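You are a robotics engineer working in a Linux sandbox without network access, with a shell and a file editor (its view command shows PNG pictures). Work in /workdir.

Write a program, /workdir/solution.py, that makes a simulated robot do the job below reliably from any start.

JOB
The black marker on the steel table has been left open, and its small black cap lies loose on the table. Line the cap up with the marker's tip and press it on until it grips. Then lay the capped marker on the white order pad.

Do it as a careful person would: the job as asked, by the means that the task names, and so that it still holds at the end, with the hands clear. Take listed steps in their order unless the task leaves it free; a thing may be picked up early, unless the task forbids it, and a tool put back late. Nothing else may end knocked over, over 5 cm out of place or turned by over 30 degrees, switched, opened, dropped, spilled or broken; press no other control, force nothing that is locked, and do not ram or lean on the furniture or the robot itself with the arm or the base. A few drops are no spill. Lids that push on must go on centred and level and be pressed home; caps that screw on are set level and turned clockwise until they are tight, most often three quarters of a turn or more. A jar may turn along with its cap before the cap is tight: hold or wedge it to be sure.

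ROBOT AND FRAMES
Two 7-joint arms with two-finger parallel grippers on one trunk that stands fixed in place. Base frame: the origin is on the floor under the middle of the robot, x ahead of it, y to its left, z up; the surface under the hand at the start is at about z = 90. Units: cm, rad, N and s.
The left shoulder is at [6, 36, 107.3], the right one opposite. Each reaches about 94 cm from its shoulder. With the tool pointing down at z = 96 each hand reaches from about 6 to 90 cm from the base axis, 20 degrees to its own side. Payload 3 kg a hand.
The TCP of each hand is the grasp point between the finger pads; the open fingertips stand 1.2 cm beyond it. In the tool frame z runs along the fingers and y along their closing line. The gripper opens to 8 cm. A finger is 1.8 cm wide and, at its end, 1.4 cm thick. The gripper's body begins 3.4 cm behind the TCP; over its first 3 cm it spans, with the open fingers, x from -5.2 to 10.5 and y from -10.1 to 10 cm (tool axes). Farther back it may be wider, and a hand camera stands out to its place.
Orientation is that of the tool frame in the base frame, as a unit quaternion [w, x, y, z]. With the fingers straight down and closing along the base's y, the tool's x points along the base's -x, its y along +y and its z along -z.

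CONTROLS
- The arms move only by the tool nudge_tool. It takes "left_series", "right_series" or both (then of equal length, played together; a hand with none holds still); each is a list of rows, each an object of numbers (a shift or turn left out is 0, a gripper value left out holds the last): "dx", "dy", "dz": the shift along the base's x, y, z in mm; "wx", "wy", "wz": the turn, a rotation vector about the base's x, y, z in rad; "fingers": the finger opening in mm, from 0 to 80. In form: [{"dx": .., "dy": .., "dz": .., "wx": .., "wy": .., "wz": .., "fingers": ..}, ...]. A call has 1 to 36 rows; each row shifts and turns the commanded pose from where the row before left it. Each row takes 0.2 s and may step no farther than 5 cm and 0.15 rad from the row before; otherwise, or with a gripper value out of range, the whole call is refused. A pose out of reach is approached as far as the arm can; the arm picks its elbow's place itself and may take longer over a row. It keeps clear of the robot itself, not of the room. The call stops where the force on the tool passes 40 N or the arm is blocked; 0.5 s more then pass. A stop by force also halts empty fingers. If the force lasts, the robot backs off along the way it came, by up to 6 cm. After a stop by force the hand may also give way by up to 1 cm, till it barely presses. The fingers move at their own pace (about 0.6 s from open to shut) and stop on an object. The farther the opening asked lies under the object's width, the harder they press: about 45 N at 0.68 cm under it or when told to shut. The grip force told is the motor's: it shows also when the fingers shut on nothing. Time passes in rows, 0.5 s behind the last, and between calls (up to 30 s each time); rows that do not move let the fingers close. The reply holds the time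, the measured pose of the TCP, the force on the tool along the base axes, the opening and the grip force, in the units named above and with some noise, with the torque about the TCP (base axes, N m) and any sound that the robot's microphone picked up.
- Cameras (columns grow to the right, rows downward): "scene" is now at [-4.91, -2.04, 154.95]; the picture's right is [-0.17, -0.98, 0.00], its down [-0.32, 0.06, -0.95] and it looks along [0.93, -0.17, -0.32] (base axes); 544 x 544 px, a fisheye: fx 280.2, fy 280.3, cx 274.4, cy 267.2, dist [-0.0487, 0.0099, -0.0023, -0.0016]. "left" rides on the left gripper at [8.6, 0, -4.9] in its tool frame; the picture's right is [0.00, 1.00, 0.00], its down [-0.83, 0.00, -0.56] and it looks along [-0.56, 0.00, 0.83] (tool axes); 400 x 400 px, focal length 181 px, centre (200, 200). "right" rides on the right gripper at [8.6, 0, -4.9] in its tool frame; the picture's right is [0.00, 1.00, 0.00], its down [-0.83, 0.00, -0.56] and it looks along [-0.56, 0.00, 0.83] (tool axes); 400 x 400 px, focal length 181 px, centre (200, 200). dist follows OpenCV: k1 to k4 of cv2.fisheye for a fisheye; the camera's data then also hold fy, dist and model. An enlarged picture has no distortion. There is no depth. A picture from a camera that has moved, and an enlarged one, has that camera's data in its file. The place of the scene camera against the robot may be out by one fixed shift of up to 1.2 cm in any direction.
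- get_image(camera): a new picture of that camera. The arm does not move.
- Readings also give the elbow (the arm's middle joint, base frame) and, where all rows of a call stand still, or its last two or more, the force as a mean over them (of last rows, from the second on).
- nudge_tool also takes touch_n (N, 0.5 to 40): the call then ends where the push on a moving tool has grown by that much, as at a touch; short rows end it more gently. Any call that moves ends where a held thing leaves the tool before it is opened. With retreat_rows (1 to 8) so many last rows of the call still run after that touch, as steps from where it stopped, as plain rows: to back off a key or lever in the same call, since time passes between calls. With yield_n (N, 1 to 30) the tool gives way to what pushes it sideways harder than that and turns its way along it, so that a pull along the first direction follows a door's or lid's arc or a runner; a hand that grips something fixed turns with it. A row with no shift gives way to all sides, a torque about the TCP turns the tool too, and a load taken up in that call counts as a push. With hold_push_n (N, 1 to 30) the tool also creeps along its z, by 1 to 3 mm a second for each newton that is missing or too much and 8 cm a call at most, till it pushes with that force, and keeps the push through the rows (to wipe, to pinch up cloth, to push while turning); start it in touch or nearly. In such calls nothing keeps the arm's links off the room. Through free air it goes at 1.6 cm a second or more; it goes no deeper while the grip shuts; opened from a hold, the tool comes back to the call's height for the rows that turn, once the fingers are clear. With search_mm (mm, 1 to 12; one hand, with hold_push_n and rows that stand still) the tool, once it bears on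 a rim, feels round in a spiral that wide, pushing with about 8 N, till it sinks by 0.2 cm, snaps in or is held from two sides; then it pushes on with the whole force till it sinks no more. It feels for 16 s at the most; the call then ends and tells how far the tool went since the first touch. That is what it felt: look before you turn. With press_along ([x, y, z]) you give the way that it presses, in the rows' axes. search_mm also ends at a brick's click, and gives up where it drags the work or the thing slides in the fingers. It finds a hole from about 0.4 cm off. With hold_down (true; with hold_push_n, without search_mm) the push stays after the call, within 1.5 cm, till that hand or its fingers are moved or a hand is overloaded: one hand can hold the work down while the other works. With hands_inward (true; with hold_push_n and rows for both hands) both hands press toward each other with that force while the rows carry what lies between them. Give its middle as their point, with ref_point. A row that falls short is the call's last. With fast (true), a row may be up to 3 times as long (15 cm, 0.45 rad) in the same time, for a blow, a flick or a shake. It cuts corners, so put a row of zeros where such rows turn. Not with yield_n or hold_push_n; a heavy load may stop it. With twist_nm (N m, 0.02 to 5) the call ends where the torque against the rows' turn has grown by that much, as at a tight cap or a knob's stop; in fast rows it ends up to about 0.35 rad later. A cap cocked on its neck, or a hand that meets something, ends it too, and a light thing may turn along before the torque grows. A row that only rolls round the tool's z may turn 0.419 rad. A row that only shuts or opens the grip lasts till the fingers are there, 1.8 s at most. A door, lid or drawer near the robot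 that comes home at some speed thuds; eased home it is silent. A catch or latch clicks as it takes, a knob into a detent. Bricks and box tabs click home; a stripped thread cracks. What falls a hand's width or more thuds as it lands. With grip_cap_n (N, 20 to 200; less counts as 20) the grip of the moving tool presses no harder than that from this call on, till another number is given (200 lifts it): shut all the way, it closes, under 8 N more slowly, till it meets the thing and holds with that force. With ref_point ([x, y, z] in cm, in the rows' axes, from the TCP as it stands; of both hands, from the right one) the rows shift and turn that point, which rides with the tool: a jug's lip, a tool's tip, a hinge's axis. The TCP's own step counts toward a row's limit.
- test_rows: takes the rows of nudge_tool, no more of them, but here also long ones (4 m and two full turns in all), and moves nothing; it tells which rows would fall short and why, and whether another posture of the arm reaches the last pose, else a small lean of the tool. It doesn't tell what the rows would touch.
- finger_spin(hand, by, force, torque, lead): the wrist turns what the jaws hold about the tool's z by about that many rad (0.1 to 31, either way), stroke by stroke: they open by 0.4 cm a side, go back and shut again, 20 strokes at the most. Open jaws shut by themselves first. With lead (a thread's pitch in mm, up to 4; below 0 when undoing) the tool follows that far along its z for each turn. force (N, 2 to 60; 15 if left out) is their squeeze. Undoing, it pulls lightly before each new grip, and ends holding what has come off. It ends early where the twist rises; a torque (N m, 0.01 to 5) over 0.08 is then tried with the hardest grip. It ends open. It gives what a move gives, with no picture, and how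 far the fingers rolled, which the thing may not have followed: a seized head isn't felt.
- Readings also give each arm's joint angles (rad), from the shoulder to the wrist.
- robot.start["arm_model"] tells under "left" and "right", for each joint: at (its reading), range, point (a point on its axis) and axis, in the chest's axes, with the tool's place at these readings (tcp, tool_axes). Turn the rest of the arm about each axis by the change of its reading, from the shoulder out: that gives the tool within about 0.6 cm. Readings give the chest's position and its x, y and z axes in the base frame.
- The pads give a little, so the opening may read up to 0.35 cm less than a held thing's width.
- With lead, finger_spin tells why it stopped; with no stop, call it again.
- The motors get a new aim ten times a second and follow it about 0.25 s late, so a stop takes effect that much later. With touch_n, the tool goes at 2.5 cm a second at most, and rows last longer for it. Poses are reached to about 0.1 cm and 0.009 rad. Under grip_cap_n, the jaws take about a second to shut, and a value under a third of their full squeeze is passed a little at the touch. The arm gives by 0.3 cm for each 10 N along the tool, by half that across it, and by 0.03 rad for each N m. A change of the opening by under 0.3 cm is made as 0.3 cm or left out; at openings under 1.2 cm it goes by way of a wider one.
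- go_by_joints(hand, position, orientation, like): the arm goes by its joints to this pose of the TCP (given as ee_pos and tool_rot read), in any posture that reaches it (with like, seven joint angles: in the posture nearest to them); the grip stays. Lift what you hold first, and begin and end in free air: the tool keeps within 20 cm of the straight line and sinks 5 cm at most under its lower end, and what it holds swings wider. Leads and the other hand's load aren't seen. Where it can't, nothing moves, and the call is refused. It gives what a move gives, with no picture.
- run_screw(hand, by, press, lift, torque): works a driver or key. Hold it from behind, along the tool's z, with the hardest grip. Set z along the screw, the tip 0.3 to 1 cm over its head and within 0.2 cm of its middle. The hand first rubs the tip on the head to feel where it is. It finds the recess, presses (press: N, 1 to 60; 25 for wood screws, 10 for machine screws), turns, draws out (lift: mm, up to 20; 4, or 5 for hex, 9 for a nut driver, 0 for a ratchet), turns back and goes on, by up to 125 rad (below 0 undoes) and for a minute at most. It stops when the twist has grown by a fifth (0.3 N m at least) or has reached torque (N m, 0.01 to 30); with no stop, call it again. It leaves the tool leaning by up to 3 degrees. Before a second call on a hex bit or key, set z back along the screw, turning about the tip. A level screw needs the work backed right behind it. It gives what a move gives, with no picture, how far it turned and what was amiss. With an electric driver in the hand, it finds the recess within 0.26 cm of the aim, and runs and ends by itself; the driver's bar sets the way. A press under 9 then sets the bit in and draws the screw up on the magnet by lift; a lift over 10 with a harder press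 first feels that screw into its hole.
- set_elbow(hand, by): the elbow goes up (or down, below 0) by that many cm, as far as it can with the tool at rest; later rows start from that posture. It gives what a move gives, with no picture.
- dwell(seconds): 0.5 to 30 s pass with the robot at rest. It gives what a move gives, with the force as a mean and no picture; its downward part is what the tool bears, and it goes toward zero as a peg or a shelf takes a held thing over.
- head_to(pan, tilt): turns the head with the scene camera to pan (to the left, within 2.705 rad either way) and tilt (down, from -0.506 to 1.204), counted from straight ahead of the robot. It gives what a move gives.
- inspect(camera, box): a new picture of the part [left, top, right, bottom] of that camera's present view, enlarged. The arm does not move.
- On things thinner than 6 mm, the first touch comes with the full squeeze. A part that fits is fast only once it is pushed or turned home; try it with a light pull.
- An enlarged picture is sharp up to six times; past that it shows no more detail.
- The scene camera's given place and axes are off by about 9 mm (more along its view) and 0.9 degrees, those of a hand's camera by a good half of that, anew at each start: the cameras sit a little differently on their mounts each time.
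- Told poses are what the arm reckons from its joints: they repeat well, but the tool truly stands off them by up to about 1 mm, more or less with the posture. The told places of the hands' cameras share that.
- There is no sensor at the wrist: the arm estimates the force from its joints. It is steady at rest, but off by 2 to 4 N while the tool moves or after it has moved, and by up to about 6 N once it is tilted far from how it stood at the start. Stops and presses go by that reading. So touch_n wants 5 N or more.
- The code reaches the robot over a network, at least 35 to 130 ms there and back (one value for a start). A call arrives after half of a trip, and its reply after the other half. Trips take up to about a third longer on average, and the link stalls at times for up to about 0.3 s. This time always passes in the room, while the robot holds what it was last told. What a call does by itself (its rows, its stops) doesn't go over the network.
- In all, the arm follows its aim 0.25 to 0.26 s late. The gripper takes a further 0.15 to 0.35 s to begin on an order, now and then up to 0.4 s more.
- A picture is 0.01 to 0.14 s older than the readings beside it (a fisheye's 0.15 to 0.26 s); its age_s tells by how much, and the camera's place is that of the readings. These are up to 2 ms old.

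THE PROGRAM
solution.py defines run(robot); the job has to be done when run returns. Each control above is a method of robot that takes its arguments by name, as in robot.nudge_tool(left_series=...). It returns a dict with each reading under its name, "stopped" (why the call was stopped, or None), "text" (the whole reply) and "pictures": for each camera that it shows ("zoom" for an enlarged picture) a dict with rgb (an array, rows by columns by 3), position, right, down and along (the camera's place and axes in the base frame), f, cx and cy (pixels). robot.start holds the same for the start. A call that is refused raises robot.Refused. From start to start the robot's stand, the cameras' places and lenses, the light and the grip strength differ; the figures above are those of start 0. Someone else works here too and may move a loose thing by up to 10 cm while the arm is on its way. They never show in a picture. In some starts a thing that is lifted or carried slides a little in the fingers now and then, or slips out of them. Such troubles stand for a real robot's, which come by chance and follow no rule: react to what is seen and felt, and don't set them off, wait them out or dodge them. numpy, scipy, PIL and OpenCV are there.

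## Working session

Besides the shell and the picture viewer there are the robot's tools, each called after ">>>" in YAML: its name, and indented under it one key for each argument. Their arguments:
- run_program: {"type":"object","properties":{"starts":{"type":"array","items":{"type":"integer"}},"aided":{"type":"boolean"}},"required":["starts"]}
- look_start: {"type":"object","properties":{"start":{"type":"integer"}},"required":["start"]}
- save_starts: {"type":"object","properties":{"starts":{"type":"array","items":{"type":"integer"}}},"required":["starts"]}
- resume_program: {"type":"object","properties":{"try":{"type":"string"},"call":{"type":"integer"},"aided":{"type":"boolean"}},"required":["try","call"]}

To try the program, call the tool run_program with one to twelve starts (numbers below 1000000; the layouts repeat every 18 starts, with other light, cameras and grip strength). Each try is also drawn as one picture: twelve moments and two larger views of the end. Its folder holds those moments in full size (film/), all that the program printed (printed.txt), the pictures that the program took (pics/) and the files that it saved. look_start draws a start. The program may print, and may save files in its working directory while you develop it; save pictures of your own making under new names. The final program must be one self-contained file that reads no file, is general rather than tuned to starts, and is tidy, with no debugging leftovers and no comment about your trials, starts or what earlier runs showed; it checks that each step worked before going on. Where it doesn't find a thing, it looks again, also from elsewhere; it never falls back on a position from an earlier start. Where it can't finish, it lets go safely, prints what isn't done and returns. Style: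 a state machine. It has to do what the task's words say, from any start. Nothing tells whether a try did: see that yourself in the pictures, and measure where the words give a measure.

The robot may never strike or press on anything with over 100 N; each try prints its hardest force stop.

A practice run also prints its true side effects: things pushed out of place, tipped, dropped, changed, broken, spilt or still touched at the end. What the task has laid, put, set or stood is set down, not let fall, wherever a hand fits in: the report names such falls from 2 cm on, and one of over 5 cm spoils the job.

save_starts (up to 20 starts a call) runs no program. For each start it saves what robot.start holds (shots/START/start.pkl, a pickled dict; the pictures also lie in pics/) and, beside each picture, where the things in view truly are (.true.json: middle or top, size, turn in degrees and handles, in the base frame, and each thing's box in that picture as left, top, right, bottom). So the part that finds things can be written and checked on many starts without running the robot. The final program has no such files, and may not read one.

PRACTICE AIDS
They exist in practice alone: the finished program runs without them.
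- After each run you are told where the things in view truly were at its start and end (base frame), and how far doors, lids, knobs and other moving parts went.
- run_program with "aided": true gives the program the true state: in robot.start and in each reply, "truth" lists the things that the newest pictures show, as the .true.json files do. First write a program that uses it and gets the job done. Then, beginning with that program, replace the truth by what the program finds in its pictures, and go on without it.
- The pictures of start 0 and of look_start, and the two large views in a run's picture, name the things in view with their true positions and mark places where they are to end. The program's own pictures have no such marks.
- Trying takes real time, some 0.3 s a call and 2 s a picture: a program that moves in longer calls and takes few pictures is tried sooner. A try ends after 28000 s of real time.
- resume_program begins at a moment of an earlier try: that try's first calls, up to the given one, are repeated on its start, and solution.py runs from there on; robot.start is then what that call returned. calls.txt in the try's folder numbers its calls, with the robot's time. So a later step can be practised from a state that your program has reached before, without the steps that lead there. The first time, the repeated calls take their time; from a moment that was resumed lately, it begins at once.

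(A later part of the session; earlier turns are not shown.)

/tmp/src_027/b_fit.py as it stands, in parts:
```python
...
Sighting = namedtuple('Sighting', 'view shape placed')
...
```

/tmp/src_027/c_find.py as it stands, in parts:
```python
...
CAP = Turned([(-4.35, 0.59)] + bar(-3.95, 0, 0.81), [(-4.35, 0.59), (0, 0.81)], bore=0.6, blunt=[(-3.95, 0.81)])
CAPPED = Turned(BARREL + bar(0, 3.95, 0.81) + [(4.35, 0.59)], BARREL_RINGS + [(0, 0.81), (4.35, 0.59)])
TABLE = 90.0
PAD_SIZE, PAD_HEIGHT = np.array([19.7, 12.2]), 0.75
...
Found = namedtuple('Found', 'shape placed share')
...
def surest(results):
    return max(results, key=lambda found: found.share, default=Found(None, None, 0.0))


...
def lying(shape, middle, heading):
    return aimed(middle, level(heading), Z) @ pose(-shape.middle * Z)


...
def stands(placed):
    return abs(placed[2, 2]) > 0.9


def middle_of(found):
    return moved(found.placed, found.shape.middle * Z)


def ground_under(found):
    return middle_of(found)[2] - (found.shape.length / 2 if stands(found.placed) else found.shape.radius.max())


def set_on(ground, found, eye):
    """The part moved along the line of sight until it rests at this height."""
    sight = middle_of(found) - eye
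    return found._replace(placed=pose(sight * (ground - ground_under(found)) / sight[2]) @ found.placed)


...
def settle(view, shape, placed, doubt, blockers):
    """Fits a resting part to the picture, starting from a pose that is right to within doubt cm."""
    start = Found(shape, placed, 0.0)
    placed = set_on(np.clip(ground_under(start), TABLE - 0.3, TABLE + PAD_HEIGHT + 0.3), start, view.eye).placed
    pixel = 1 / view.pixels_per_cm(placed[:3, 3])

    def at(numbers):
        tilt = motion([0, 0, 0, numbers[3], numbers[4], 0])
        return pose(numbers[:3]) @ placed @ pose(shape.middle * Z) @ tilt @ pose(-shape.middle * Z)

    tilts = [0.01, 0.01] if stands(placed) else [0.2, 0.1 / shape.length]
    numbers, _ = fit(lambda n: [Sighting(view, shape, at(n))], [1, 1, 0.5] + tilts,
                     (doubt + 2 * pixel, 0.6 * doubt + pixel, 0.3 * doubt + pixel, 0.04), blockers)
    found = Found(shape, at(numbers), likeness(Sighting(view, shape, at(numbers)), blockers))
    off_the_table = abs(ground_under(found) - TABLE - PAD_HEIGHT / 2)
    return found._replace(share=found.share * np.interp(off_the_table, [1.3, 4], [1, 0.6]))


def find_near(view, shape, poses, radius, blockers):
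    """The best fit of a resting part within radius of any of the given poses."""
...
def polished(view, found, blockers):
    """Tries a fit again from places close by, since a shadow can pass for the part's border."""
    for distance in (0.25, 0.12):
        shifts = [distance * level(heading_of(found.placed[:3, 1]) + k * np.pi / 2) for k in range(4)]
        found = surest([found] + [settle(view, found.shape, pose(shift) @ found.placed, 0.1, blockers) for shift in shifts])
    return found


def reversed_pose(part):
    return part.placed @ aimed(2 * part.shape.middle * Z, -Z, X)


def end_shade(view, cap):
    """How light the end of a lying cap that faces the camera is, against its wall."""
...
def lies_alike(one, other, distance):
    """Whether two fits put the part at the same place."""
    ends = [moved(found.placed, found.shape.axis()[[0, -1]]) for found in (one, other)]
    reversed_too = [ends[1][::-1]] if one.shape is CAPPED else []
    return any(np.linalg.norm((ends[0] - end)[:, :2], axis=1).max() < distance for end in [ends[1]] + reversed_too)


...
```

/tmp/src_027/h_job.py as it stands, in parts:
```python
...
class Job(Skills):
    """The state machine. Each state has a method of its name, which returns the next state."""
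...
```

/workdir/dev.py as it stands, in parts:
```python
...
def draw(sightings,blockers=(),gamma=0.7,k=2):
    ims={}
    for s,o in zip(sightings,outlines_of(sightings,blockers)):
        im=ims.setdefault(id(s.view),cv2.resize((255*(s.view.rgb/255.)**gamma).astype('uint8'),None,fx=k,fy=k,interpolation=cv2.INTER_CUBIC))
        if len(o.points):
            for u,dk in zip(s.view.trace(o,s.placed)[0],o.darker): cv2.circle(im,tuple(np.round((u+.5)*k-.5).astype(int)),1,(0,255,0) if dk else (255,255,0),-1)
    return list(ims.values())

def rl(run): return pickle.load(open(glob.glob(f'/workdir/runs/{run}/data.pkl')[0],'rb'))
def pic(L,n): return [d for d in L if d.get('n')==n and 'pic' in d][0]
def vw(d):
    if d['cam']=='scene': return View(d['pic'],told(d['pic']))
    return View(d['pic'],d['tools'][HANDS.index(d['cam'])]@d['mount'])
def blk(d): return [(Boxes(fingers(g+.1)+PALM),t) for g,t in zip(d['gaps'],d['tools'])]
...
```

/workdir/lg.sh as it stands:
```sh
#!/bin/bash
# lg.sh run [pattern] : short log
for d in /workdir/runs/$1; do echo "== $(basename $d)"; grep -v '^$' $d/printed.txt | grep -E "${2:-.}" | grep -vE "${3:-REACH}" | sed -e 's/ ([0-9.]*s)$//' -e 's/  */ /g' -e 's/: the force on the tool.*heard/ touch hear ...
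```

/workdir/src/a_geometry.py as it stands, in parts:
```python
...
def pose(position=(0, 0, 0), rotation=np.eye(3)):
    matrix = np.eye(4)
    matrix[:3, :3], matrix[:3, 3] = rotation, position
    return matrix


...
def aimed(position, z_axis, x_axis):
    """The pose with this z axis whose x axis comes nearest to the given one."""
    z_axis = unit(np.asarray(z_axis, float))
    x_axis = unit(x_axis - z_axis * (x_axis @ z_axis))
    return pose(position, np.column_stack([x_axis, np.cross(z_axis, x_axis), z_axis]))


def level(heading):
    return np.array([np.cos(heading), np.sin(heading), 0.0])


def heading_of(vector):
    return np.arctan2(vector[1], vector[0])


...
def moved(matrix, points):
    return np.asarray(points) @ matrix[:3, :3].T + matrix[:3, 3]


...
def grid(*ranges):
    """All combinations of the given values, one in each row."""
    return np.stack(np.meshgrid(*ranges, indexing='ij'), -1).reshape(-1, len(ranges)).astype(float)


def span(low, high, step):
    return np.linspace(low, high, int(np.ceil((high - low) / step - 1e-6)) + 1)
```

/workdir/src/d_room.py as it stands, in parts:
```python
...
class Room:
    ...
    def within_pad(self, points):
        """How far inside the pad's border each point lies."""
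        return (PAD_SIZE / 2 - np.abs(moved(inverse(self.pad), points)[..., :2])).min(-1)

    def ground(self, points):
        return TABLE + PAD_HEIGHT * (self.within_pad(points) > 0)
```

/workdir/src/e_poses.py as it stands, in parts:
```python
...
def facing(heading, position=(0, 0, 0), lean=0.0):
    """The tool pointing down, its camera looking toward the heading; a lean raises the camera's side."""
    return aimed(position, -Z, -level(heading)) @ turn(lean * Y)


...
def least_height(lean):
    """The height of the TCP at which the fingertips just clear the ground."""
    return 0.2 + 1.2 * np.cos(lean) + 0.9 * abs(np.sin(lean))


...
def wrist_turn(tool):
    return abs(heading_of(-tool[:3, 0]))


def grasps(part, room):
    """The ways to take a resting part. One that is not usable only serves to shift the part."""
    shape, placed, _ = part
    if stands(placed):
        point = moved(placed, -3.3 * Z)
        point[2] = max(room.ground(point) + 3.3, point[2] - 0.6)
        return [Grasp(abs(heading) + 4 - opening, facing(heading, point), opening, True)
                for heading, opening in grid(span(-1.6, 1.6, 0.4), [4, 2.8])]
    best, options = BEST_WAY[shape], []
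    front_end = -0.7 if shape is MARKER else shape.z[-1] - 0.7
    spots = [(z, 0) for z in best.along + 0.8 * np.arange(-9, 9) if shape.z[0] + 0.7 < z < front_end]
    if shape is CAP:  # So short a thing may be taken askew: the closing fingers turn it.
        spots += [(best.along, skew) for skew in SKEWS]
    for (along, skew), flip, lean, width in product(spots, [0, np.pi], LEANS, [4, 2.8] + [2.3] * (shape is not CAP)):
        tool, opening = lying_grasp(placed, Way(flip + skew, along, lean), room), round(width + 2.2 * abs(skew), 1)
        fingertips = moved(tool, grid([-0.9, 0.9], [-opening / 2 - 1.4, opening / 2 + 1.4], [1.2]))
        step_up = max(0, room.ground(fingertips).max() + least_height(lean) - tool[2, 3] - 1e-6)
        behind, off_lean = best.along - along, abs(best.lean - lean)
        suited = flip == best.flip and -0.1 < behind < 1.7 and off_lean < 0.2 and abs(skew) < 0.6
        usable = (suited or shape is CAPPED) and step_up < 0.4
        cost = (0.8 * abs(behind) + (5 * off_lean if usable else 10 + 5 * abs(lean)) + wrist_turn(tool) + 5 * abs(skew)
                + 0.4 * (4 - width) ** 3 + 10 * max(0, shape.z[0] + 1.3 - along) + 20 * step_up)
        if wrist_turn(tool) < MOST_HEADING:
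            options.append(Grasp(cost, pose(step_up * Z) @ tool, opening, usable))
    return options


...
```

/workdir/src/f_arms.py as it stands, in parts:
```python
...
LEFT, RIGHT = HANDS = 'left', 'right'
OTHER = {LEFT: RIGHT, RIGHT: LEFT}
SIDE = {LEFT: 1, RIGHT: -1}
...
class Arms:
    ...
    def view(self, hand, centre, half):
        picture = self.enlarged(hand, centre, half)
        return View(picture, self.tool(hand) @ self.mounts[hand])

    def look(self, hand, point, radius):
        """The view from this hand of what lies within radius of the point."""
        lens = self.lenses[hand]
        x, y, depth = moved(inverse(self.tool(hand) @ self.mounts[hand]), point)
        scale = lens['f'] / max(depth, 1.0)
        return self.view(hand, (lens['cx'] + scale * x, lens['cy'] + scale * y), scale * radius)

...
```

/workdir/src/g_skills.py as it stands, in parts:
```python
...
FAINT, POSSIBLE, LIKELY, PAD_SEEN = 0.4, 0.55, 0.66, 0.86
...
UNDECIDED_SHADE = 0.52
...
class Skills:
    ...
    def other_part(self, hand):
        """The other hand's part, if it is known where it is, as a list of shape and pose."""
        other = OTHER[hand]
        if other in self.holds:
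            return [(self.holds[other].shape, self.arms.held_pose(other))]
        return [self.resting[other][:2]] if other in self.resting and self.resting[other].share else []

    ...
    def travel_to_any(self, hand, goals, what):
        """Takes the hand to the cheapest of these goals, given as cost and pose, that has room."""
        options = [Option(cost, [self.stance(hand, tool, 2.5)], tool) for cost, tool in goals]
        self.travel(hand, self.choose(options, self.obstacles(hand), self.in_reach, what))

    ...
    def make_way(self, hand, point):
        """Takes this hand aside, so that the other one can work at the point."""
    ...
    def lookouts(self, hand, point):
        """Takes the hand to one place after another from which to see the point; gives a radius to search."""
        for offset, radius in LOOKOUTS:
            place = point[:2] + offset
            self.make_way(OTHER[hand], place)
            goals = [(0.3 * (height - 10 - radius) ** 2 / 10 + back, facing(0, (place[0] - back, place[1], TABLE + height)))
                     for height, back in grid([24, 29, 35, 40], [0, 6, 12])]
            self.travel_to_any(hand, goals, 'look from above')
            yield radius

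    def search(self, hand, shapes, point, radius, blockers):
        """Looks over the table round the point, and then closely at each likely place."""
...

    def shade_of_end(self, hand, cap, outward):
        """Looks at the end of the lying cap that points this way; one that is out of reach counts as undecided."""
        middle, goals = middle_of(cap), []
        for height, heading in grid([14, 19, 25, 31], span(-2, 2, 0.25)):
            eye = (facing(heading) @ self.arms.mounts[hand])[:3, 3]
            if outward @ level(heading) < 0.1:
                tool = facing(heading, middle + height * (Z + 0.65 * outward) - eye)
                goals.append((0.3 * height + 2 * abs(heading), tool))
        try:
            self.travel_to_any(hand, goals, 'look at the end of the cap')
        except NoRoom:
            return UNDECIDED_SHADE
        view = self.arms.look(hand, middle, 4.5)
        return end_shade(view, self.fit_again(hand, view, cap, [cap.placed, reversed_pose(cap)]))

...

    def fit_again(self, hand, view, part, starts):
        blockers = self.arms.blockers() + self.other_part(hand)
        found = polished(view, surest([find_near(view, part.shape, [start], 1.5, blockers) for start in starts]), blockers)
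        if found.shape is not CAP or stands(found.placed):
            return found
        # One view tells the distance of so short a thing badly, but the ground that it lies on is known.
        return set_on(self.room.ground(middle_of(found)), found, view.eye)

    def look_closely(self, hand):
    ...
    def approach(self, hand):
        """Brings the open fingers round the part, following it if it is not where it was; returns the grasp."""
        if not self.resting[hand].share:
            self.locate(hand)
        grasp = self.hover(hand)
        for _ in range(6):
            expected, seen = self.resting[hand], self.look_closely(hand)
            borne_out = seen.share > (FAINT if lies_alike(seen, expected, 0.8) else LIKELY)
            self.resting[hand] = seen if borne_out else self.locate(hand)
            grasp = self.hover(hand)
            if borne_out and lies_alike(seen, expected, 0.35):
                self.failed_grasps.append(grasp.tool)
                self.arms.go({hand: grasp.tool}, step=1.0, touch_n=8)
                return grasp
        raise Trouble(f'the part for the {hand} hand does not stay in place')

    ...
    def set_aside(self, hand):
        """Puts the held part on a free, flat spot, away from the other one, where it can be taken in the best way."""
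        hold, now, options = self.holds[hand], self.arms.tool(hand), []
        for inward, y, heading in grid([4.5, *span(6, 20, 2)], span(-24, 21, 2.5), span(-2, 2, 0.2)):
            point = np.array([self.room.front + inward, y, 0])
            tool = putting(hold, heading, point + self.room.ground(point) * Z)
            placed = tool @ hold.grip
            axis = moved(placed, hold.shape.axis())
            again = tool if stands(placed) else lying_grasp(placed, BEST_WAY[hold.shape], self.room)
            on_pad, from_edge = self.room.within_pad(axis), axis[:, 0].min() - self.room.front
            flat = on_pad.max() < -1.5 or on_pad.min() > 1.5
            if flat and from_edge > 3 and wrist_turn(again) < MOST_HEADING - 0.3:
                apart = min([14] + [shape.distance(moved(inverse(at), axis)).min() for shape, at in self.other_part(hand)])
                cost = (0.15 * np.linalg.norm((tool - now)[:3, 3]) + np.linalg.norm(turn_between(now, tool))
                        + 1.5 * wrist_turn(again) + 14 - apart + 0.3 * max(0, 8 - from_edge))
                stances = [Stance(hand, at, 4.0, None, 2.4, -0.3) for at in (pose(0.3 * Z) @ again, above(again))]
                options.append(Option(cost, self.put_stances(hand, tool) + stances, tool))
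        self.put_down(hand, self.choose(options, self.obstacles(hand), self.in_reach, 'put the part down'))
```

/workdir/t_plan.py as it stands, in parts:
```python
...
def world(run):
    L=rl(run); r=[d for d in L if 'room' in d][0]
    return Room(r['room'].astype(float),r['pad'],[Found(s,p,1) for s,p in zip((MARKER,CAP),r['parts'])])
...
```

View /workdir/v.png

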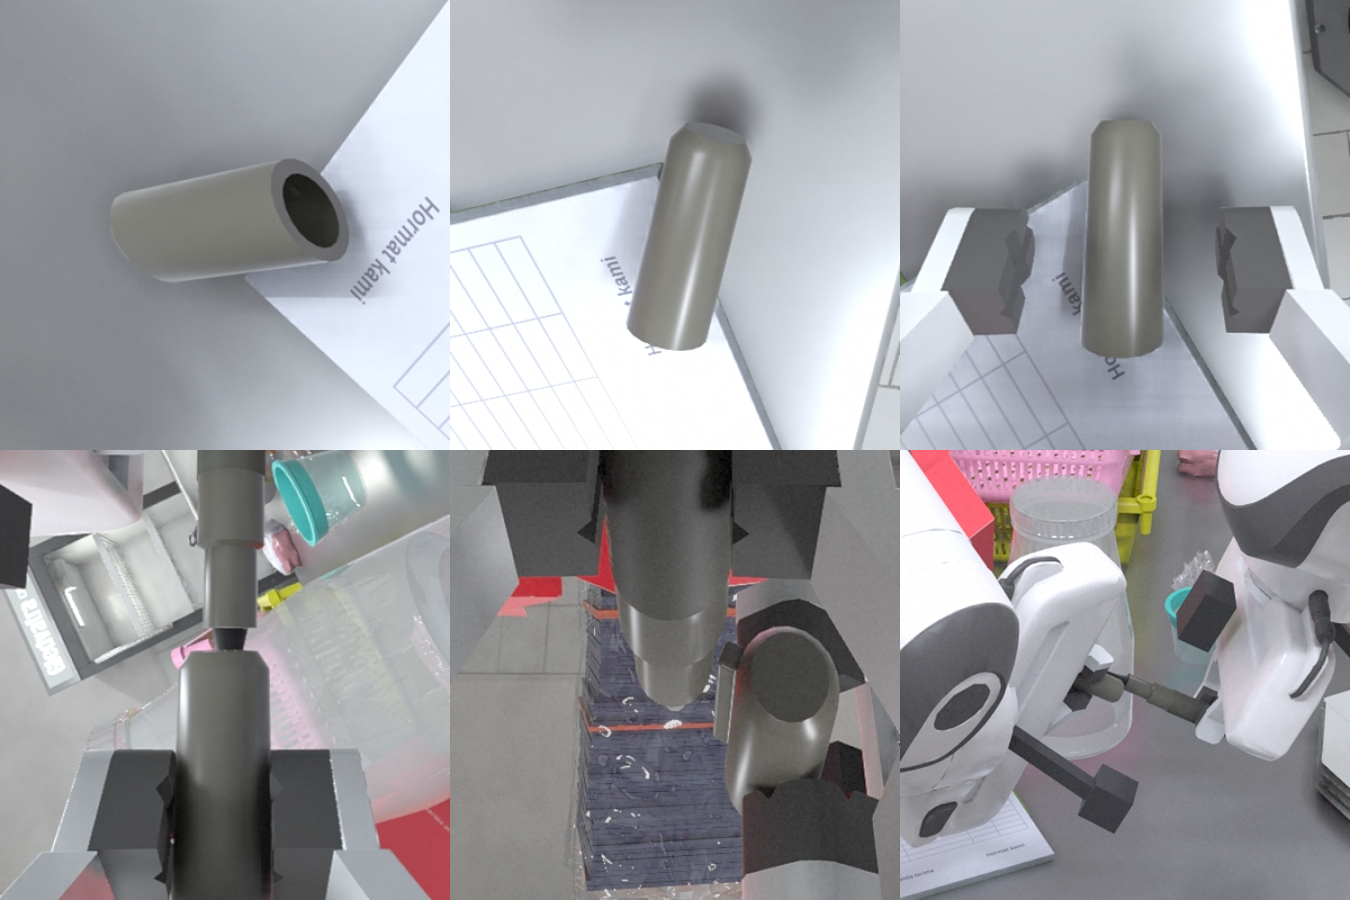

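```bash
cd /workdir && grep -B6 -A3 'move MISS left \[ 3.07' runs/029_start135/printed.txt | cut -c1-260; python - <<'E'
import glob,re,numpy as np
rows=[]
for f in sorted(glob.glob('/workdir/runs/02[0-9]_*/printed.txt')):
    for l in open(f):
        m=re.search(r'measure_holds sh \[([^\]]*)\]',l)
        if m and '029_start130' not in f: rows.append((f.split('/')[3],np.array(m.group(1).split(),float)))
A=np.array([r for _,r in rows]); print(len(A)); np.set_printoptions(precision=2,suppress=True)
for p in (0,1,3,10,50): print(p,np.percentile(A,p,axis=0))
for n,r in rows:
    if r[:4].min()<0.55 or r[4:].min()<0.45: print(n,r)
E
W=200 ./lg.sh 029_start132 '.' 'zzz' | awk '/oriented CAP \[ 59.37/{f=1} f' | awk '{k=$0; sub(/^ \[[0-9]+ #[0-9]+\]/,"",k); k=substr(k,1,30); if(k!=p) print; p=k}' | grep -v find_p | sed -E 's/would fall short: row [0-9, ]*//' | head -24
```

```text
  [508 #631] call REACH left_seriesleft hand would fall short: row 4, 5 (row 4: the arm is stretched; short by 1.7 cm and 0.087 rad; no clear posture reaches the last pose from here; it (0.0s)
  [508 #635] choose route left [[71.0, 15.0, 111.0], [71.0, 15.0, 115.0], [66.0, -9.0, 115.0], [66.0, -9.0, 112.0]] clear 1.8 ends [6.51 1.77] (0.5s)
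  [515 #638] travel left [ 66.36  -8.74 111.76] r[ 0.  0. 86.] (0.6s)
  [515 #639] end_shade 0.65 CAP [64.07 -0.71 90.81] -83 sh 0.55 (0.0s)
  [515 #639] oriented CAP [64.31 -0.66 91.15] -86 sh 0.78 TRUE ker[66.2, -25.6, 97.4]-91.0/90 (1.6s)
  [515 #644] choose route left [[66.0, -9.0, 112.0], [66.0, -9.0, 112.0], [63.0, 2.0, 112.0], [63.0, 2.0, 98.0]] clear 1.7 ends [1.68 3.45] (0.3s)
  [518 #645] move MISS left [ 3.07 -8.83 -0.02] 2.07 q [1.075, 0.787, -0.827, 0.984, 0.538, 1.539, 1.536] 't: 517.8\nleft_ee_pos: [65.91, -7.24, 111.85]\nleft_tool_rot: [0.011, -0.531, 0.847, -0.006]\nleft_contact_force: [-1.2, 0.3, 0.2]\nleft_torque: [0.1, -0
TAKE_CAP: the left hand did not get there (None)
  [522 #647] travel left [ 46.  33. 120.] r[0. 0. 0.] (0.2s)
  [526 #661] travel right [ 62.9  -11.5   95.42] r[ 0. -1.  0.] (0.1s)
110
0 [0.51 0.   0.21 0.55 0.04 0.04]
1 [0.53 0.63 0.28 0.55 0.13 0.1 ]
3 [0.6  0.64 0.31 0.63 0.2  0.12]
10 [0.72 0.68 0.6  0.67 0.51 0.56]
50 [0.84 0.74 0.81 0.75 0.89 0.76]
020_start102 [0.92 0.73 0.44 0.76 0.97 0.8 ]
021_start102 [0.87 0.72 0.44 0.7  0.98 0.87]
025_start10 [0.88 0.71 0.81 0.68 0.19 0.53]
025_start10 [0.86 0.67 0.86 0.68 0.04 0.86]
025_start10 [0.76 0.68 0.94 0.77 0.43 0.18]
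025_start10 [0.92 0.76 0.63 0.67 0.13 0.87]
025_start10 [0.92 0.67 0.84 0.71 0.31 0.83]
025_start10 [0.89 0.73 0.82 0.74 0.51 0.1 ]
025_start10 [0.8  0.   0.89 0.9  0.76 0.92]
027_start126 [0.89 0.84 0.8  0.55 0.8  0.37]
028_start122 [0.84 0.75 0.55 0.72 0.44 0.88]
028_start122 [0.74 0.79 0.83 0.78 0.14 0.74]
028_start124 [0.71 0.72 0.86 0.82 0.81 0.11]
028_start128 [0.82 0.8  0.9  0.77 0.42 0.56]
029_start126 [0.72 0.74 0.78 0.75 0.51 0.15]
029_start129 [0.69 0.74 0.77 0.67 0.56 0.04]
029_start129 [0.59 0.77 0.77 0.67 0.62 0.14]
029_start131 [0.76 0.74 0.35 0.71 0.6  0.83]
029_start131 [0.51 0.69 0.53 0.75 0.72 0.8 ]
029_start131 [0.77 0.73 0.34 0.76 0.79 0.82]
029_start131 [0.74 0.72 0.28 0.77 0.74 0.83]
029_start131 [0.84 0.81 0.21 0.77 0.67 0.82]
029_start131 [0.7  0.8  0.3  0.79 0.53 0.83]
029_start133 [0.73 0.73 0.84 0.71 0.58 0.14]
029_start134 [0.63 0.75 0.77 0.77 0.24 0.11]
029_start135 [0.52 0.72 0.31 0.78 0.8  0.79]
029_start135 [0.59 0.71 0.32 0.74 0.46 0.78]
 [214 #302] oriented CAP [ 59.37 -21.61 90.58] 89 sh 0.98 TRUE ker[67.5, -46.7, 97.4]-90.0/90 cap[58.9, -21.6, 90.8]180.0/90
 [214 #303] call REACH left_seriesleft hand (row 1: the arm is stretched; short by 1.7 cm and 0.14 rad; no clear posture reaches the last pose from her
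TAKE_CAP: there is no room to move the left hand
 [214 #349] recover ==> TAKE_CAP
 [214 #350] call REACH left_seriesleft hand (row 1: the arm is stretched; short by 1.7 cm and 0.14 rad; no clear posture reaches the last pose from her
TAKE_CAP: there is no room to move the left hand
 [232 #398] travel left [ 46. 33. 120.] r[0. 0. 0.]
 [232 #406] choose route right [[65.0, -47.0, 98.0], [65.0, -47.0, 98.0], [61.0, -8.0, 98.0], [61.0, -8.0, 95.0]] clear 2.2 ends [3.92 2.23]
 [238 #408] travel right [61.27 -8.46 95.41] r[ -0. -1. -11.]
 [242 #410] call ['right_series'] stopped=stopped in row 6 (right hand) touch heard=None
 [245 #412] let_go right MARKER [63.97 -9.01 90.89] -11 sh 1.00
 [249 #414] travel right [ 46. -33. 120.] r[0. 0. 0.]
 [249 #414] start_over ==> PREPARE
 [257 #420] prepare ==> SURVEY
 room front 53.8 74576
 [300 #454] travel right [ 46. -33. 120.] r[0. 0. 0.]
 [300 #455] call REACH left_seriesleft hand (row 5: the arm is stretched; short by 1.0 cm and 0.0 rad; no clear posture reaches the last pose from here; it does
SURVEY: there is no room to look from above
 [300 #456] recover ==> TAKE_CAP
 [301 #458] travel right [ 46. -33. 120.] r[0. 0. 0.]
 [301 #459] call REACH left_seriesleft hand (row 2: the arm is stretched; short by 2.9 cm and 0.0 rad; no clear posture reaches the last pose from here)
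TAKE_CAP: there is no room to look from above
 [301 #459] recover ==> TAKE_CAP
 [302 #461] travel right [ 46. -33. 120.] r[0. 0. 0.]
```

```bash
cd /workdir && python - <<'E'
def sub(f,a,b):
    s=open(f).read(); assert s.count(a)==1,(f,a,s.count(a)); open(f,'w').write(s.replace(a,b))
sub('src/c_find.py','''    return middle_of(found)[2] - (found.shape.length / 2 if stands(found.placed) else found.shape.radius.max())
''','''    flat, rise = np.hypot(*found.placed[:2, 2]), abs(found.placed[2, 2])
    return middle_of(found)[2] - rise * found.shape.length / 2 - flat * found.shape.radius.max()
''')
sub('src/c_find.py',"[0.2, 0.1 / shape.length]","[0.2, 0.05 if shape is CAP else 0.008]")
sub('src/d_room.py','''        return TABLE + PAD_HEIGHT * (self.within_pad(points) > 0)
''','''        return TABLE + PAD_HEIGHT * (self.within_pad(points) > 0)

    def ways_to_lie(self, cap):
        """The poses in which the cap may lie where this pose is: level, or with one end propped on the pad."""
        middle, along = moved(cap, CAP.middle * Z) * [1, 1, 0], level(heading_of(cap[:3, 2]))
        ways = [(self.ground(middle) + CAP.radius.max(), 0)]
        for side in (1, -1):
            upper, lower = self.within_pad(middle + np.outer([2, -2], side * along))
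            if upper > max(-1, lower - 0.5) and lower < 1:
                ways.append((TABLE + 1.35, 0.28 * side))
        return [aimed(middle + height * Z, along + slope * Z, Z) @ pose(-CAP.middle * Z) for height, slope in ways]
''')
sub('src/g_skills.py','''        blockers = self.arms.blockers() + self.other_part(hand)
        found = polished(view, surest([find_near(view, part.shape, [start], 1.5, blockers) for start in starts]), blockers)
        if found.shape is not CAP or stands(found.placed):
            return found
        # One view tells the distance of so short a thing badly, but the ground that it lies on is known.
        return set_on(self.room.ground(middle_of(found)), found, view.eye)
''','''        def best_from(poses):
            fits = [find_near(view, part.shape, [placed], 1.5, blockers) for placed in poses]
            return polished(view, surest(fits), blockers)

        blockers = self.arms.blockers() + self.other_part(hand)
        if part.shape is not CAP or stands(part.placed):
            return best_from(starts)
        # One view tells the distance of so short a thing badly, but the ground that it lies on is known.
        cap = best_from([placed for start in starts for placed in self.room.ways_to_lie(start)])
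        return set_on(TABLE if abs(cap.placed[2, 2]) > 0.14 else self.room.ground(middle_of(cap)), cap, view.eye)
''')
E
cat > t_tilt.py <<'E'
from t_plan import *
import re
for run in sys.argv[1:]:
    L=rl(run); room=world(run); j=Job.__new__(Job); j.room=room; last=None; cnt=0
    class A: pass
    j.arms=A(); j.other_part=lambda h:[]
    lines=open(f'runs/{run}/printed.txt').read().split('DROPPED')[1].split('\n'); print(run,lines[0][-36:])
    ori=[l for l in lines if 'oriented CAP' in l][0]; m=re.search(r'CAP \[([^\]]*)\] (-?\d+)',ori); mid=np.array(m.group(1).split(),float); hd=np.radians(float(m.group(2)))
    for l in lines:
        if 'pick_up' in l or cnt>5: break
        m=re.search(r'#(\d+)\] (end_shade|look_closely) (.*?sh \S+)',l)
        if m:
            d=pic(L,int(m.group(1))); v=vw(d); j.arms.blockers=lambda:blk(d); cap=Found(CAP,lying(CAP,mid,hd),1); t0=time.time()
            f=j.fit_again(LEFT,v,cap,[cap.placed,reversed_pose(cap)] if m.group(2)=='end_shade' else [cap.placed]); cnt+=1
            print('  ',m.group(1),m.group(2),'OLD',m.group(3),'NEW',f'{end_shade(v,f):.2f}',middle_of(f),round(np.degrees(heading_of(f.placed[:3,2]))),'pitch',round(np.degrees(np.arcsin(f.placed[2,2]))),f'{f.share:.2f} {time.time()-t0:.1f}s')
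E
(python t_tilt.py 029_start126 029_start130 029_start131 029_start135 >/tmp/o1 & python t_tilt.py 028_start126 027_start124 029_start129 029_start133 029_start134 028_start122 > /tmp/o2; wait; cat /tmp/o1 /tmp/o2 | sed 's/  */ /g')
```

```text
029_start126 100.77] [([64.1, -1.4, 91.3], 106)]
 104 end_shade OLD 1.09 CAP [64.34 -1.52 90.81] 84 sh 0.45 NEW 0.19 [64.33 -1.11 91.67] -91 pitch -26 0.69 0.4s
 121 end_shade OLD 0.78 CAP [64.1 -0.65 90.81] 89 sh 0.80 NEW 0.67 [64.06 -1.02 91.31] 90 pitch 14 0.82 0.4s
 239 end_shade OLD 1.30 CAP [64.14 -1.39 90.81] 91 sh 0.55 NEW 0.19 [64.28 -1.14 91.65] -91 pitch -25 0.66 0.4s
 253 end_shade OLD 0.82 CAP [64.21 -0.62 90.81] 90 sh 0.80 NEW 0.72 [64.19 -0.97 91.19] 90 pitch 10 0.82 0.4s
 263 look_closely OLD CAP [64.95 -2.1 90.81] -98 sh 0.51 NEW 0.16 [64.25 -1.47 91.43] -88 pitch -18 0.60 0.3s
 281 end_shade OLD 0.81 CAP [64.16 -1.47 90.81] 90 sh 0.54 NEW 0.18 [64.32 -1.08 91.67] -91 pitch -25 0.66 0.5s
029_start130 7 101.81] [([63.5, 3.1, 91.4], 102)]
 102 end_shade OLD 1.46 CAP [63.73 3.21 90.81] -98 sh 0.51 NEW 0.20 [63.69 2.96 91.29] 82 pitch 13 0.66 0.5s
 110 end_shade OLD 0.78 CAP [63.55 3.74 90.81] 83 sh 0.96 NEW 0.78 [63.51 3.44 91.27] 83 pitch 13 0.96 0.4s
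 116 look_closely OLD CAP [63.56 3.35 90.81] -97 sh 0.65 NEW 1.57 [63.52 3.27 91.67] -96 pitch -26 0.87 0.3s
 122 look_closely OLD CAP [63.6 3.57 90.81] -97 sh 0.65 NEW 1.04 [63.54 3.33 91.56] -96 pitch -22 0.85 0.3s
 128 look_closely OLD CAP [63.65 3.7 90.81] -97 sh 0.62 NEW 0.89 [63.56 3.33 91.61] -96 pitch -23 0.67 0.3s
029_start131 3 100.98] [([64.5, 4.0, 91.4], 107)]
 127 end_shade OLD 1.41 CAP [64.75 3.61 90.81] 95 sh 0.40 NEW 0.94 [64.47 4.03 91.32] -78 pitch -14 0.42 0.4s
 138 end_shade OLD 0.90 CAP [64.58 4.52 90.81] 109 sh 0.74 NEW 0.74 [64.65 4.23 91.09] -70 pitch -7 0.59 0.4s
 146 look_closely OLD CAP [64.96 3.49 90.81] -83 sh 0.28 NEW 0.13 [64.51 3.88 91.48] -69 pitch -19 0.59 0.3s
 162 end_shade OLD 0.99 CAP [64.52 3.71 90.81] 105 sh 0.42 NEW 0.23 [64.41 3.92 91.42] 107 pitch 17 0.50 0.5s
 176 end_shade OLD 0.83 CAP [64.58 4.54 90.81] 110 sh 0.77 NEW 0.96 [64.94 3.49 90.87] 109 pitch 2 0.69 0.4s
 185 look_closely OLD CAP [65.09 3.06 90.81] -84 sh 0.24 NEW 0.12 [64.52 3.89 91.47] -69 pitch -19 0.56 0.3s
029_start135 100.94] [([64.0, -0.7, 91.5], 110)]
 110 end_shade OLD 1.42 CAP [64.42 -0.85 90.81] 93 sh 0.46 NEW 1.12 [64.29 -0.56 91.11] -83 pitch -8 0.46 0.4s
 123 end_shade OLD 0.66 CAP [64.14 -0.63 90.81] -82 sh 0.48 NEW 0.66 [64.35 -0.68 91.46] -86 pitch -18 0.49 0.5s
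 132 look_closely OLD CAP [64.54 -1.91 90.81] -88 sh 0.22 NEW 0.13 [64.04 -0.85 91.55] -74 pitch -21 0.50 0.3s
 148 end_shade OLD 1.10 CAP [64.23 -0.84 90.81] 99 sh 0.44 NEW 0.91 [64.25 -0.51 91.27] -83 pitch -13 0.43 0.4s
 162 end_shade OLD 0.69 CAP [64.15 -1.08 91.56] -83 sh 0.47 NEW 0.83 [63.94 -0.75 91.75] -76 pitch -28 0.68 0.5s
 170 look_closely OLD CAP [64.59 -1.97 90.81] -90 sh 0.24 NEW 0.13 [64.06 -0.86 91.55] -74 pitch -21 0.50 0.3s
028_start126 100.8 ] [([62.9, -1.8, 91.5], 105)]
 112 end_shade OLD 0.76 CAP [62.64 -1.23 90.81] 114 sh 0.91 NEW 0.76 [62.76 -1.56 91.34] 114 pitch 15 0.92 0.4s
 123 end_shade OLD 0.19 CAP [63.16 -2.21 90.81] 114 sh 0.79 NEW 0.19 [63.04 -1.89 91.37] 114 pitch 16 0.80 0.5s
 132 look_closely OLD CAP [63.51 -3.83 90.81] 112 sh 0.24 NEW 0.06 [62.85 -1.73 91.48] 115 pitch 19 0.50 0.3s
 147 end_shade OLD 1.99 CAP [62.73 -1.22 91.56] -65 sh 0.61 NEW 0.19 [63.02 -1.85 91.36] 114 pitch 16 0.78 0.4s
 171 end_shade OLD 0.79 CAP [62.59 -1.23 90.81] 114 sh 0.83 NEW 0.80 [62.7 -1.56 91.36] 114 pitch 15 0.96 0.4s
 196 look_closely OLD CAP [64.04 -2.98 90.81] -78 sh 0.40 NEW 0.22 [63.22 -2. 91.32] 115 pitch 14 0.73 0.4s
027_start124 9 100.35] [([64.9, 4.0, 91.3], 103)]
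 132 end_shade OLD 0.41 CAP [65.17 3.83 90.81] -21 sh 0.90 NEW 0.41 [64.89 3.95 91.37] -21 pitch -16 0.89 0.4s
 143 look_closely OLD CAP [65.49 3.66 90.81] 161 sh 0.57 NEW 0.12 [64.95 3.88 91.34] 161 pitch 15 0.56 0.3s
 222 end_shade OLD 0.38 CAP [65.34 3.78 90.81] 159 sh 0.87 NEW 0.40 [64.89 3.93 91.37] -21 pitch -16 0.91 0.4s
 298 end_shade OLD 0.41 CAP [65.15 3.82 90.81] -21 sh 0.87 NEW 0.42 [64.86 3.94 91.37] -21 pitch -16 0.87 0.4s
 310 look_closely OLD CAP [65.5 3.71 90.81] 161 sh 0.59 NEW 0.11 [64.98 3.92 91.33] 161 pitch 15 0.59 0.4s
 372 end_shade OLD 0.41 CAP [65.17 3.83 90.81] -21 sh 0.90 NEW 0.41 [64.88 3.95 91.37] -21 pitch -16 0.88 0.4s
029_start129 59 101.83] [([61.2, 3.2, 91.5], 90)]
 98 end_shade OLD 0.25 CAP [61.18 3.28 91.56] -88 sh 0.79 NEW 0.25 [61.18 3.25 91.59] -88 pitch 1 0.79 0.3s
 108 end_shade OLD 0.75 CAP [61.3 3.02 91.56] 92 sh 0.68 NEW 0.76 [61.2 3.31 91.61] -88 pitch -1 0.78 0.3s
 119 look_closely OLD CAP [61.17 3.26 91.56] -87 sh 0.90 NEW 0.81 [61.17 3.26 91.56] -87 pitch 0 0.90 0.3s
 125 look_closely OLD CAP [61.19 3.31 91.56] -87 sh 0.89 NEW 0.88 [61.19 3.31 91.56] -87 pitch 0 0.89 0.3s
 132 look_closely OLD CAP [61.16 3.3 91.56] -88 sh 0.85 NEW 1.76 [61.17 3.28 91.62] -88 pitch -1 0.86 0.3s
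029_start133 54 101.84] [([67.5, 5.2, 91.4], 90)]
 94 end_shade OLD 0.24 CAP [67.29 5.17 91.56] 77 sh 0.74 NEW 0.24 [67.28 5.1 91.66] 77 pitch -3 0.73 0.5s
 100 end_shade OLD 0.74 CAP [67.32 5.13 91.56] -103 sh 0.89 NEW 0.74 [67.33 5.17 91.63] -103 pitch 2 0.89 0.4s
 106 look_closely OLD CAP [67.42 5.08 91.56] -104 sh 0.94 NEW 1.06 [67.4 5.11 91.6 ] -104 pitch 1 0.94 0.3s
029_start134 52 101.8 ] [([63.1, 3.6, 91.4], 73)]
 104 end_shade OLD 1.03 CAP [63.3 3.36 90.81] -97 sh 0.47 NEW 0.85 [63.09 3.48 91.39] -90 pitch -16 0.86 0.4s
 109 end_shade OLD 0.93 CAP [62.95 3.83 91.56] 89 sh 0.71 NEW 0.37 [62.96 3.78 91.42] -90 pitch -17 0.85 0.4s
 119 look_closely OLD CAP [63.03 4.05 91.56] -102 sh 0.52 NEW 0.81 [63.17 3.37 91.39] -90 pitch -16 0.82 0.3s
 136 end_shade OLD 0.91 CAP [62.93 3.76 91.56] 90 sh 0.72 NEW 0.35 [62.94 3.74 91.42] -90 pitch -17 0.86 0.4s
 141 end_shade OLD 1.02 CAP [63.35 3.32 90.81] 82 sh 0.49 NEW 0.96 [63.3 3.33 90.83] 83 pitch -1 0.50 0.5s
 146 look_closely OLD CAP [63.59 3.17 90.81] -97 sh 0.76 NEW 0.85 [63.17 3.37 91.37] -91 pitch -16 0.84 0.3s
028_start122 56 101.86] [([62.9, 1.3, 90.9], 90)]
 144 end_shade OLD 0.23 CAP [62.95 1.25 90.81] 100 sh 0.78 NEW 0.23 [62.94 1.3 90.86] 100 pitch 1 0.77 0.5s
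 155 end_shade OLD 0.54 CAP [62.89 1.51 90.81] 100 sh 1.00 NEW 0.54 [62.89 1.5 90.82] 100 pitch 0 1.00 0.4s
 187 look_closely OLD CAP [61.97 0.53 90.81] 88 sh 0.51 NEW 2.49 [61.61 0.11 90.94] 103 pitch 3 0.58 0.3s
 201 end_shade OLD 0.21 CAP [62.99 1.25 90.81] 100 sh 0.73 NEW 0.21 [62.99 1.27 90.84] 100 pitch 1 0.73 0.5s
 214 end_shade OLD 0.55 CAP [62.57 1.36 90.81] -65 sh 0.37 NEW 0.53 [62.83 1.54 90.81] 99 pitch 0 0.96 0.4s
 222 look_closely OLD CAP [62.66 0.88 90.81] 114 sh 0.41 NEW 0.26 [63.14 1.07 90.82] 100 pitch 0 0.75 0.4s
```

```bash
cd /workdir && python - <<'E'
def sub(f,a,b):
    s=open(f).read(); assert s.count(a)==1,(f,a,s.count(a)); open(f,'w').write(s.replace(a,b))
sub('src/d_room.py','''        """The poses in which the cap may lie where this pose is: level, or with one end propped on the pad."""
        middle, along = moved(cap, CAP.middle * Z) * [1, 1, 0], level(heading_of(cap[:3, 2]))
        ways = [(self.ground(middle) + CAP.radius.max(), 0)]
        for side in (1, -1):
            upper, lower = self.within_pad(middle + np.outer([2, -2], side * along))
            if upper > max(-1, lower - 0.5) and lower < 1:
                ways.append((TABLE + 1.35, 0.28 * side))
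        return [aimed(middle + height * Z, along + slope * Z, Z) @ pose(-CAP.middle * Z) for height, slope in ways]
''','''        """Poses in which the cap may lie, about as this one does: level, or with one end propped on the pad."""
        middle, heading = moved(cap, CAP.middle * Z) * [1, 1, 0], heading_of(cap[:3, 2])
        ways = [(self.ground(middle) + CAP.radius.max(), 0)]
        for side in (1, -1):
            upper, lower = self.within_pad(middle + np.outer([2, -2], side * level(heading)))
            if upper > max(-1, lower - 0.5) and lower < 1:
                ways.append((TABLE + 1.35, 0.28 * side))
        return [aimed(middle + height * Z, level(heading + offset) + slope * Z, Z) @ pose(-CAP.middle * Z)
                for height, slope in ways for offset in (-0.22, 0, 0.22)]
''')
s=open('t_tilt.py').read()
s=s.replace("            print('  ',","            if f.share<0.62: ims.append(cv2.resize(draw([Sighting(v,CAP,f.placed)],blk(d))[0],(400,400),interpolation=cv2.INTER_AREA))\n            print('  ',").replace("import re","import re\nims=[]")
s+="\nims=ims[:8]\nwhile len(ims)%4: ims.append(0*ims[0])\nif '029_start126' in sys.argv: cv2.imwrite('/tmp/a.png',np.vstack([np.hstack(ims[i:i+4]) for i in range(0,len(ims),4)])[...,::-1])\n"
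open('t_tilt.py','w').write(s)
E
(python t_tilt.py 029_start126 029_start130 029_start131 029_start135 >/tmp/o1 & python t_tilt.py 028_start126  029_start134 028_start122 > /tmp/o2; wait; cat /tmp/o1 /tmp/o2 | sed -e 's/  */ /g' -e 's/OLD.*NEW//')
```

```text
029_start126 100.77] [([64.1, -1.4, 91.3], 106)]
 104 end_shade  0.19 [64.33 -1.11 91.67] -91 pitch -26 0.69 0.8s
 121 end_shade  0.67 [64.06 -1.02 91.31] 90 pitch 14 0.85 0.9s
 239 end_shade  0.19 [64.28 -1.14 91.65] -91 pitch -25 0.67 0.9s
 253 end_shade  0.72 [64.19 -1. 91.24] 90 pitch 12 0.82 0.8s
 263 look_closely  0.16 [64.26 -1.48 91.43] -88 pitch -18 0.58 0.5s
 281 end_shade  0.18 [64.32 -1.08 91.67] -91 pitch -25 0.66 0.8s
029_start130 7 101.81] [([63.5, 3.1, 91.4], 102)]
 102 end_shade  0.20 [63.69 2.96 91.29] 82 pitch 13 0.66 0.9s
 110 end_shade  0.78 [63.51 3.44 91.27] 83 pitch 13 0.96 0.9s
 116 look_closely  1.10 [63.52 3.27 91.65] -96 pitch -25 0.84 0.5s
 122 look_closely  1.04 [63.54 3.33 91.56] -96 pitch -22 0.85 0.5s
 128 look_closely  0.85 [63.56 3.32 91.63] -96 pitch -24 0.68 0.5s
029_start131 3 100.98] [([64.5, 4.0, 91.4], 107)]
 127 end_shade  0.13 [64.32 3.72 91.41] 110 pitch 17 0.76 0.9s
 138 end_shade  0.74 [64.65 4.21 91.17] 110 pitch 10 0.84 0.8s
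 146 look_closely  0.13 [64.51 3.88 91.48] -69 pitch -19 0.59 0.5s
 162 end_shade  0.15 [64.37 3.81 91.42] 110 pitch 17 0.76 0.9s
 176 end_shade  0.60 [64.71 3.99 91.47] 111 pitch 19 0.84 0.8s
 185 look_closely  0.12 [64.52 3.89 91.47] -69 pitch -19 0.56 0.5s
029_start135 100.94] [([64.0, -0.7, 91.5], 110)]
 110 end_shade  0.16 [64.04 -0.62 91.6 ] -75 pitch -23 0.72 0.9s
 123 end_shade  0.84 [63.96 -0.49 91.53] 105 pitch 21 0.91 0.9s
 132 look_closely  1.32 [63.5 -0.05 91.64] -71 pitch -2 0.48 0.5s
 148 end_shade  0.16 [64.07 -0.77 91.51] 105 pitch 20 0.74 0.8s
 162 end_shade  0.86 [63.97 -0.64 91.67] 106 pitch 26 0.90 0.8s
 170 look_closely  0.13 [64.06 -0.86 91.55] -74 pitch -21 0.50 0.5s
028_start126 100.8 ] [([62.9, -1.8, 91.5], 105)]
 112 end_shade  0.76 [62.76 -1.56 91.34] 114 pitch 15 0.92 0.9s
 123 end_shade  0.19 [62.95 -1.69 91.5 ] -66 pitch -20 0.80 0.9s
 132 look_closely  0.06 [62.31 -1.01 91.67] 108 pitch 26 0.94 0.5s
 147 end_shade  0.20 [62.94 -1.65 91.49] -66 pitch -20 0.81 0.9s
 171 end_shade  0.80 [62.7 -1.56 91.37] 114 pitch 16 0.97 0.8s
 196 look_closely  0.22 [63.22 -2. 91.32] 115 pitch 14 0.73 0.5s
029_start134 52 101.8 ] [([63.1, 3.6, 91.4], 73)]
 104 end_shade  0.85 [63.09 3.48 91.39] -90 pitch -16 0.88 0.8s
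 109 end_shade  0.37 [62.96 3.78 91.42] -90 pitch -17 0.88 0.9s
 119 look_closely  0.79 [63.22 3.34 91.35] -92 pitch -15 0.82 0.5s
 136 end_shade  0.35 [62.94 3.74 91.42] -90 pitch -17 0.86 0.9s
 141 end_shade  0.82 [63.1 3.52 91.39] -90 pitch -16 0.82 0.9s
 146 look_closely  0.85 [63.16 3.38 91.38] -90 pitch -16 0.83 0.5s
028_start122 56 101.86] [([62.9, 1.3, 90.9], 90)]
 144 end_shade  0.23 [62.94 1.3 90.86] 100 pitch 1 0.79 0.9s
 155 end_shade  0.54 [62.89 1.5 90.82] 100 pitch 0 1.00 0.9s
 187 look_closely  0.64 [63.06 1.49 90.97] 97 pitch -4 0.71 0.5s
 201 end_shade  0.21 [62.91 1.5 91.06] -79 pitch -7 0.84 0.8s
 214 end_shade  0.53 [62.83 1.54 90.81] 99 pitch 0 0.96 0.9s
 222 look_closely  0.26 [63.14 1.07 90.82] 100 pitch 0 0.76 0.7s
```

View /tmp/a.png

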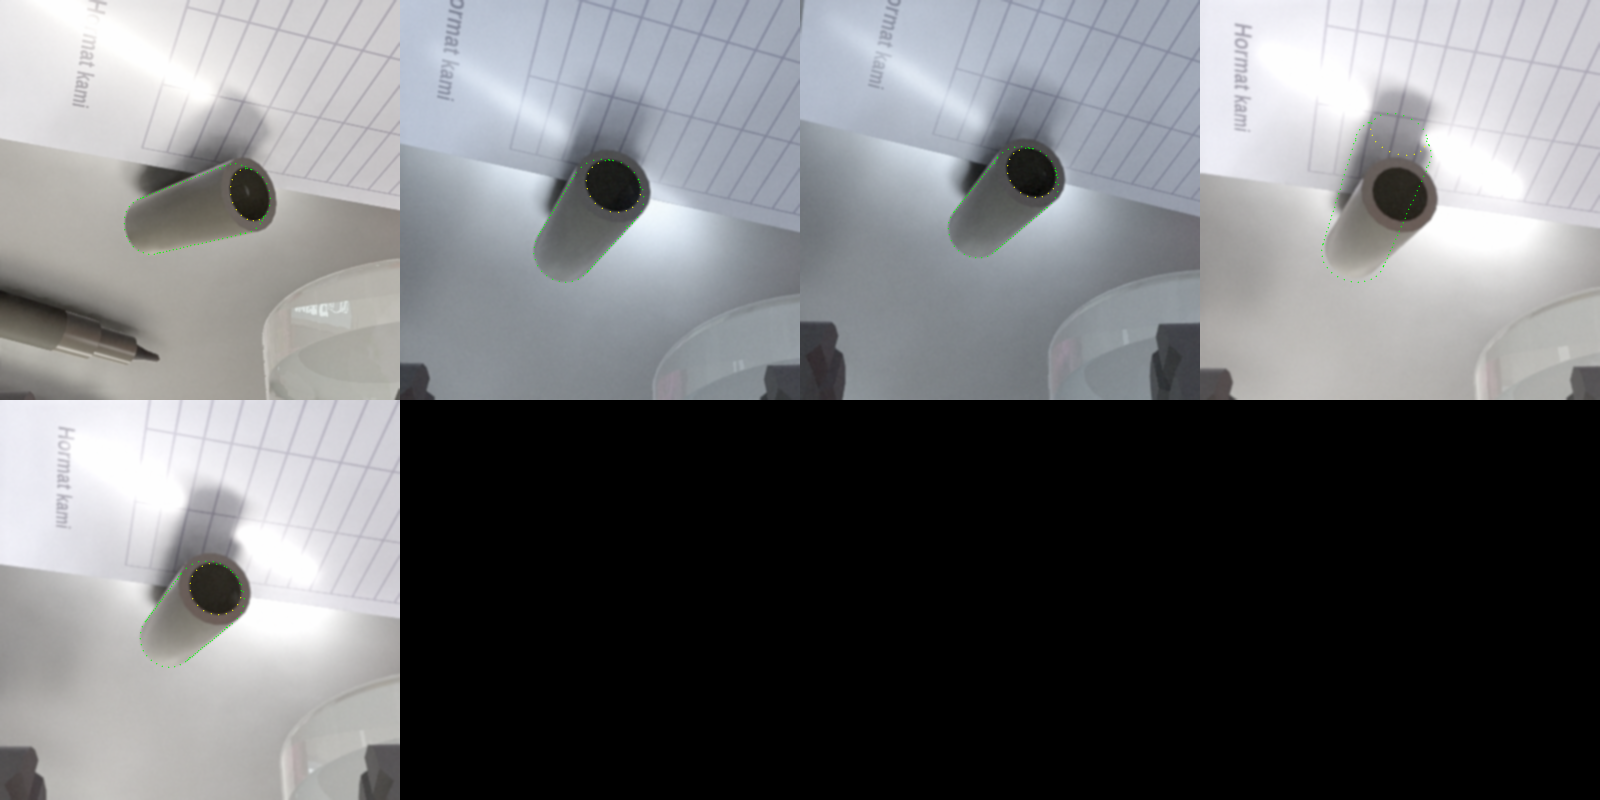

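```bash
cd /workdir && python - <<'E'
def sub(f,a,b):
    s=open(f).read(); assert s.count(a)==1,(f,a,s.count(a)); open(f,'w').write(s.replace(a,b))
s=open('src/g_skills.py').read()
i,j=s.index("    def shade_of_end"), s.index("    def fit_again")
s=s[:i]+'''    def look_at_end(self, hand, cap, outward):
        """Looks at the end of the lying cap that points this way; gives its shade and a new fit of the cap."""
        middle, goals = middle_of(cap), []
        for height, heading in grid([14, 19, 25, 31], span(-2, 2, 0.25)):
            eye = (facing(heading) @ self.arms.mounts[hand])[:3, 3]
            if outward @ level(heading) < 0.1:
                tool = facing(heading, middle + height * (Z + 0.65 * outward) - eye)
                goals.append((0.3 * height + 2 * abs(heading), tool))
        try:
            self.travel_to_any(hand, goals, 'look at the end of the cap')
        except NoRoom:
            return UNDECIDED_SHADE, cap
        view = self.arms.look(hand, middle, 4.5)
        seen = self.fit_again(hand, view, cap, [cap.placed, reversed_pose(cap)])
        return (end_shade(view, seen), seen) if seen.share > POSSIBLE else (UNDECIDED_SHADE, cap)

    def oriented(self, hand, part):
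        """A lying cap is looked at from either end: the darker one is its mouth. Other parts need no such look."""
        if part.shape is not CAP or stands(part.placed):
            return part
        self.make_way(OTHER[hand], middle_of(part))
        forward, rough = level(heading_of(part.placed[:3, 2])), part._replace(share=POSSIBLE)
        (front, back), fits = zip(*(self.look_at_end(hand, rough, side * forward) for side in (1, -1)))
        cap = surest(fits)
        return cap if (front < back) == (cap.placed[:3, 2] @ forward > 0) else cap._replace(placed=reversed_pose(cap))

'''+s[j:]
open('src/g_skills.py','w').write(s)
sub('src/g_skills.py',"            if borne_out and lies_alike(seen, expected, 0.35):","            if lies_alike(self.resting[hand], expected, 0.35):")
sub('src/g_skills.py','''            goals = [(0.3 * (height - 10 - radius) ** 2 / 10 + back, facing(0, (place[0] - back, place[1], TABLE + height)))
                     for height, back in grid([24, 29, 35, 40], [0, 6, 12])]
''','''            goals = [(0.03 * (height - 10 - radius) ** 2 + back + 2 * aside,
                      facing(0, (place[0] - back, place[1] + SIDE[hand] * aside, TABLE + height)))
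                     for height, back, aside in grid([24, 29, 35, 40], [0, 6, 12], [0, 6, 12])]
''')
sub('src/g_skills.py','''                        + 1.5 * wrist_turn(again) + 14 - apart + 0.3 * max(0, 8 - from_edge))
''','''                        + 1.5 * wrist_turn(again) + 14 - apart + 0.3 * max(0, 8 - from_edge)
                        + 0.6 * max(0, -SIDE[hand] * y - 6))
''')
sub('src/e_poses.py','''        step_up = max(0, room.ground(fingertips).max() + least_height(lean) - tool[2, 3] - 1e-6)
''','''        step_up = max(0, room.ground(fingertips).max() + least_height(lean) - tool[2, 3])
        shallow = step_up > 0.4 and middle_of(part)[2] < TABLE + 1.2
''')
sub('src/e_poses.py',"usable = (suited or shape is CAPPED) and step_up < 0.4","usable = (suited or shape is CAPPED) and not shallow")
sub('src/e_poses.py',"+ 20 * step_up)","+ 15 * shallow)")
E
./build.sh sc_drop.py
```

```text
1794 solution.py
```

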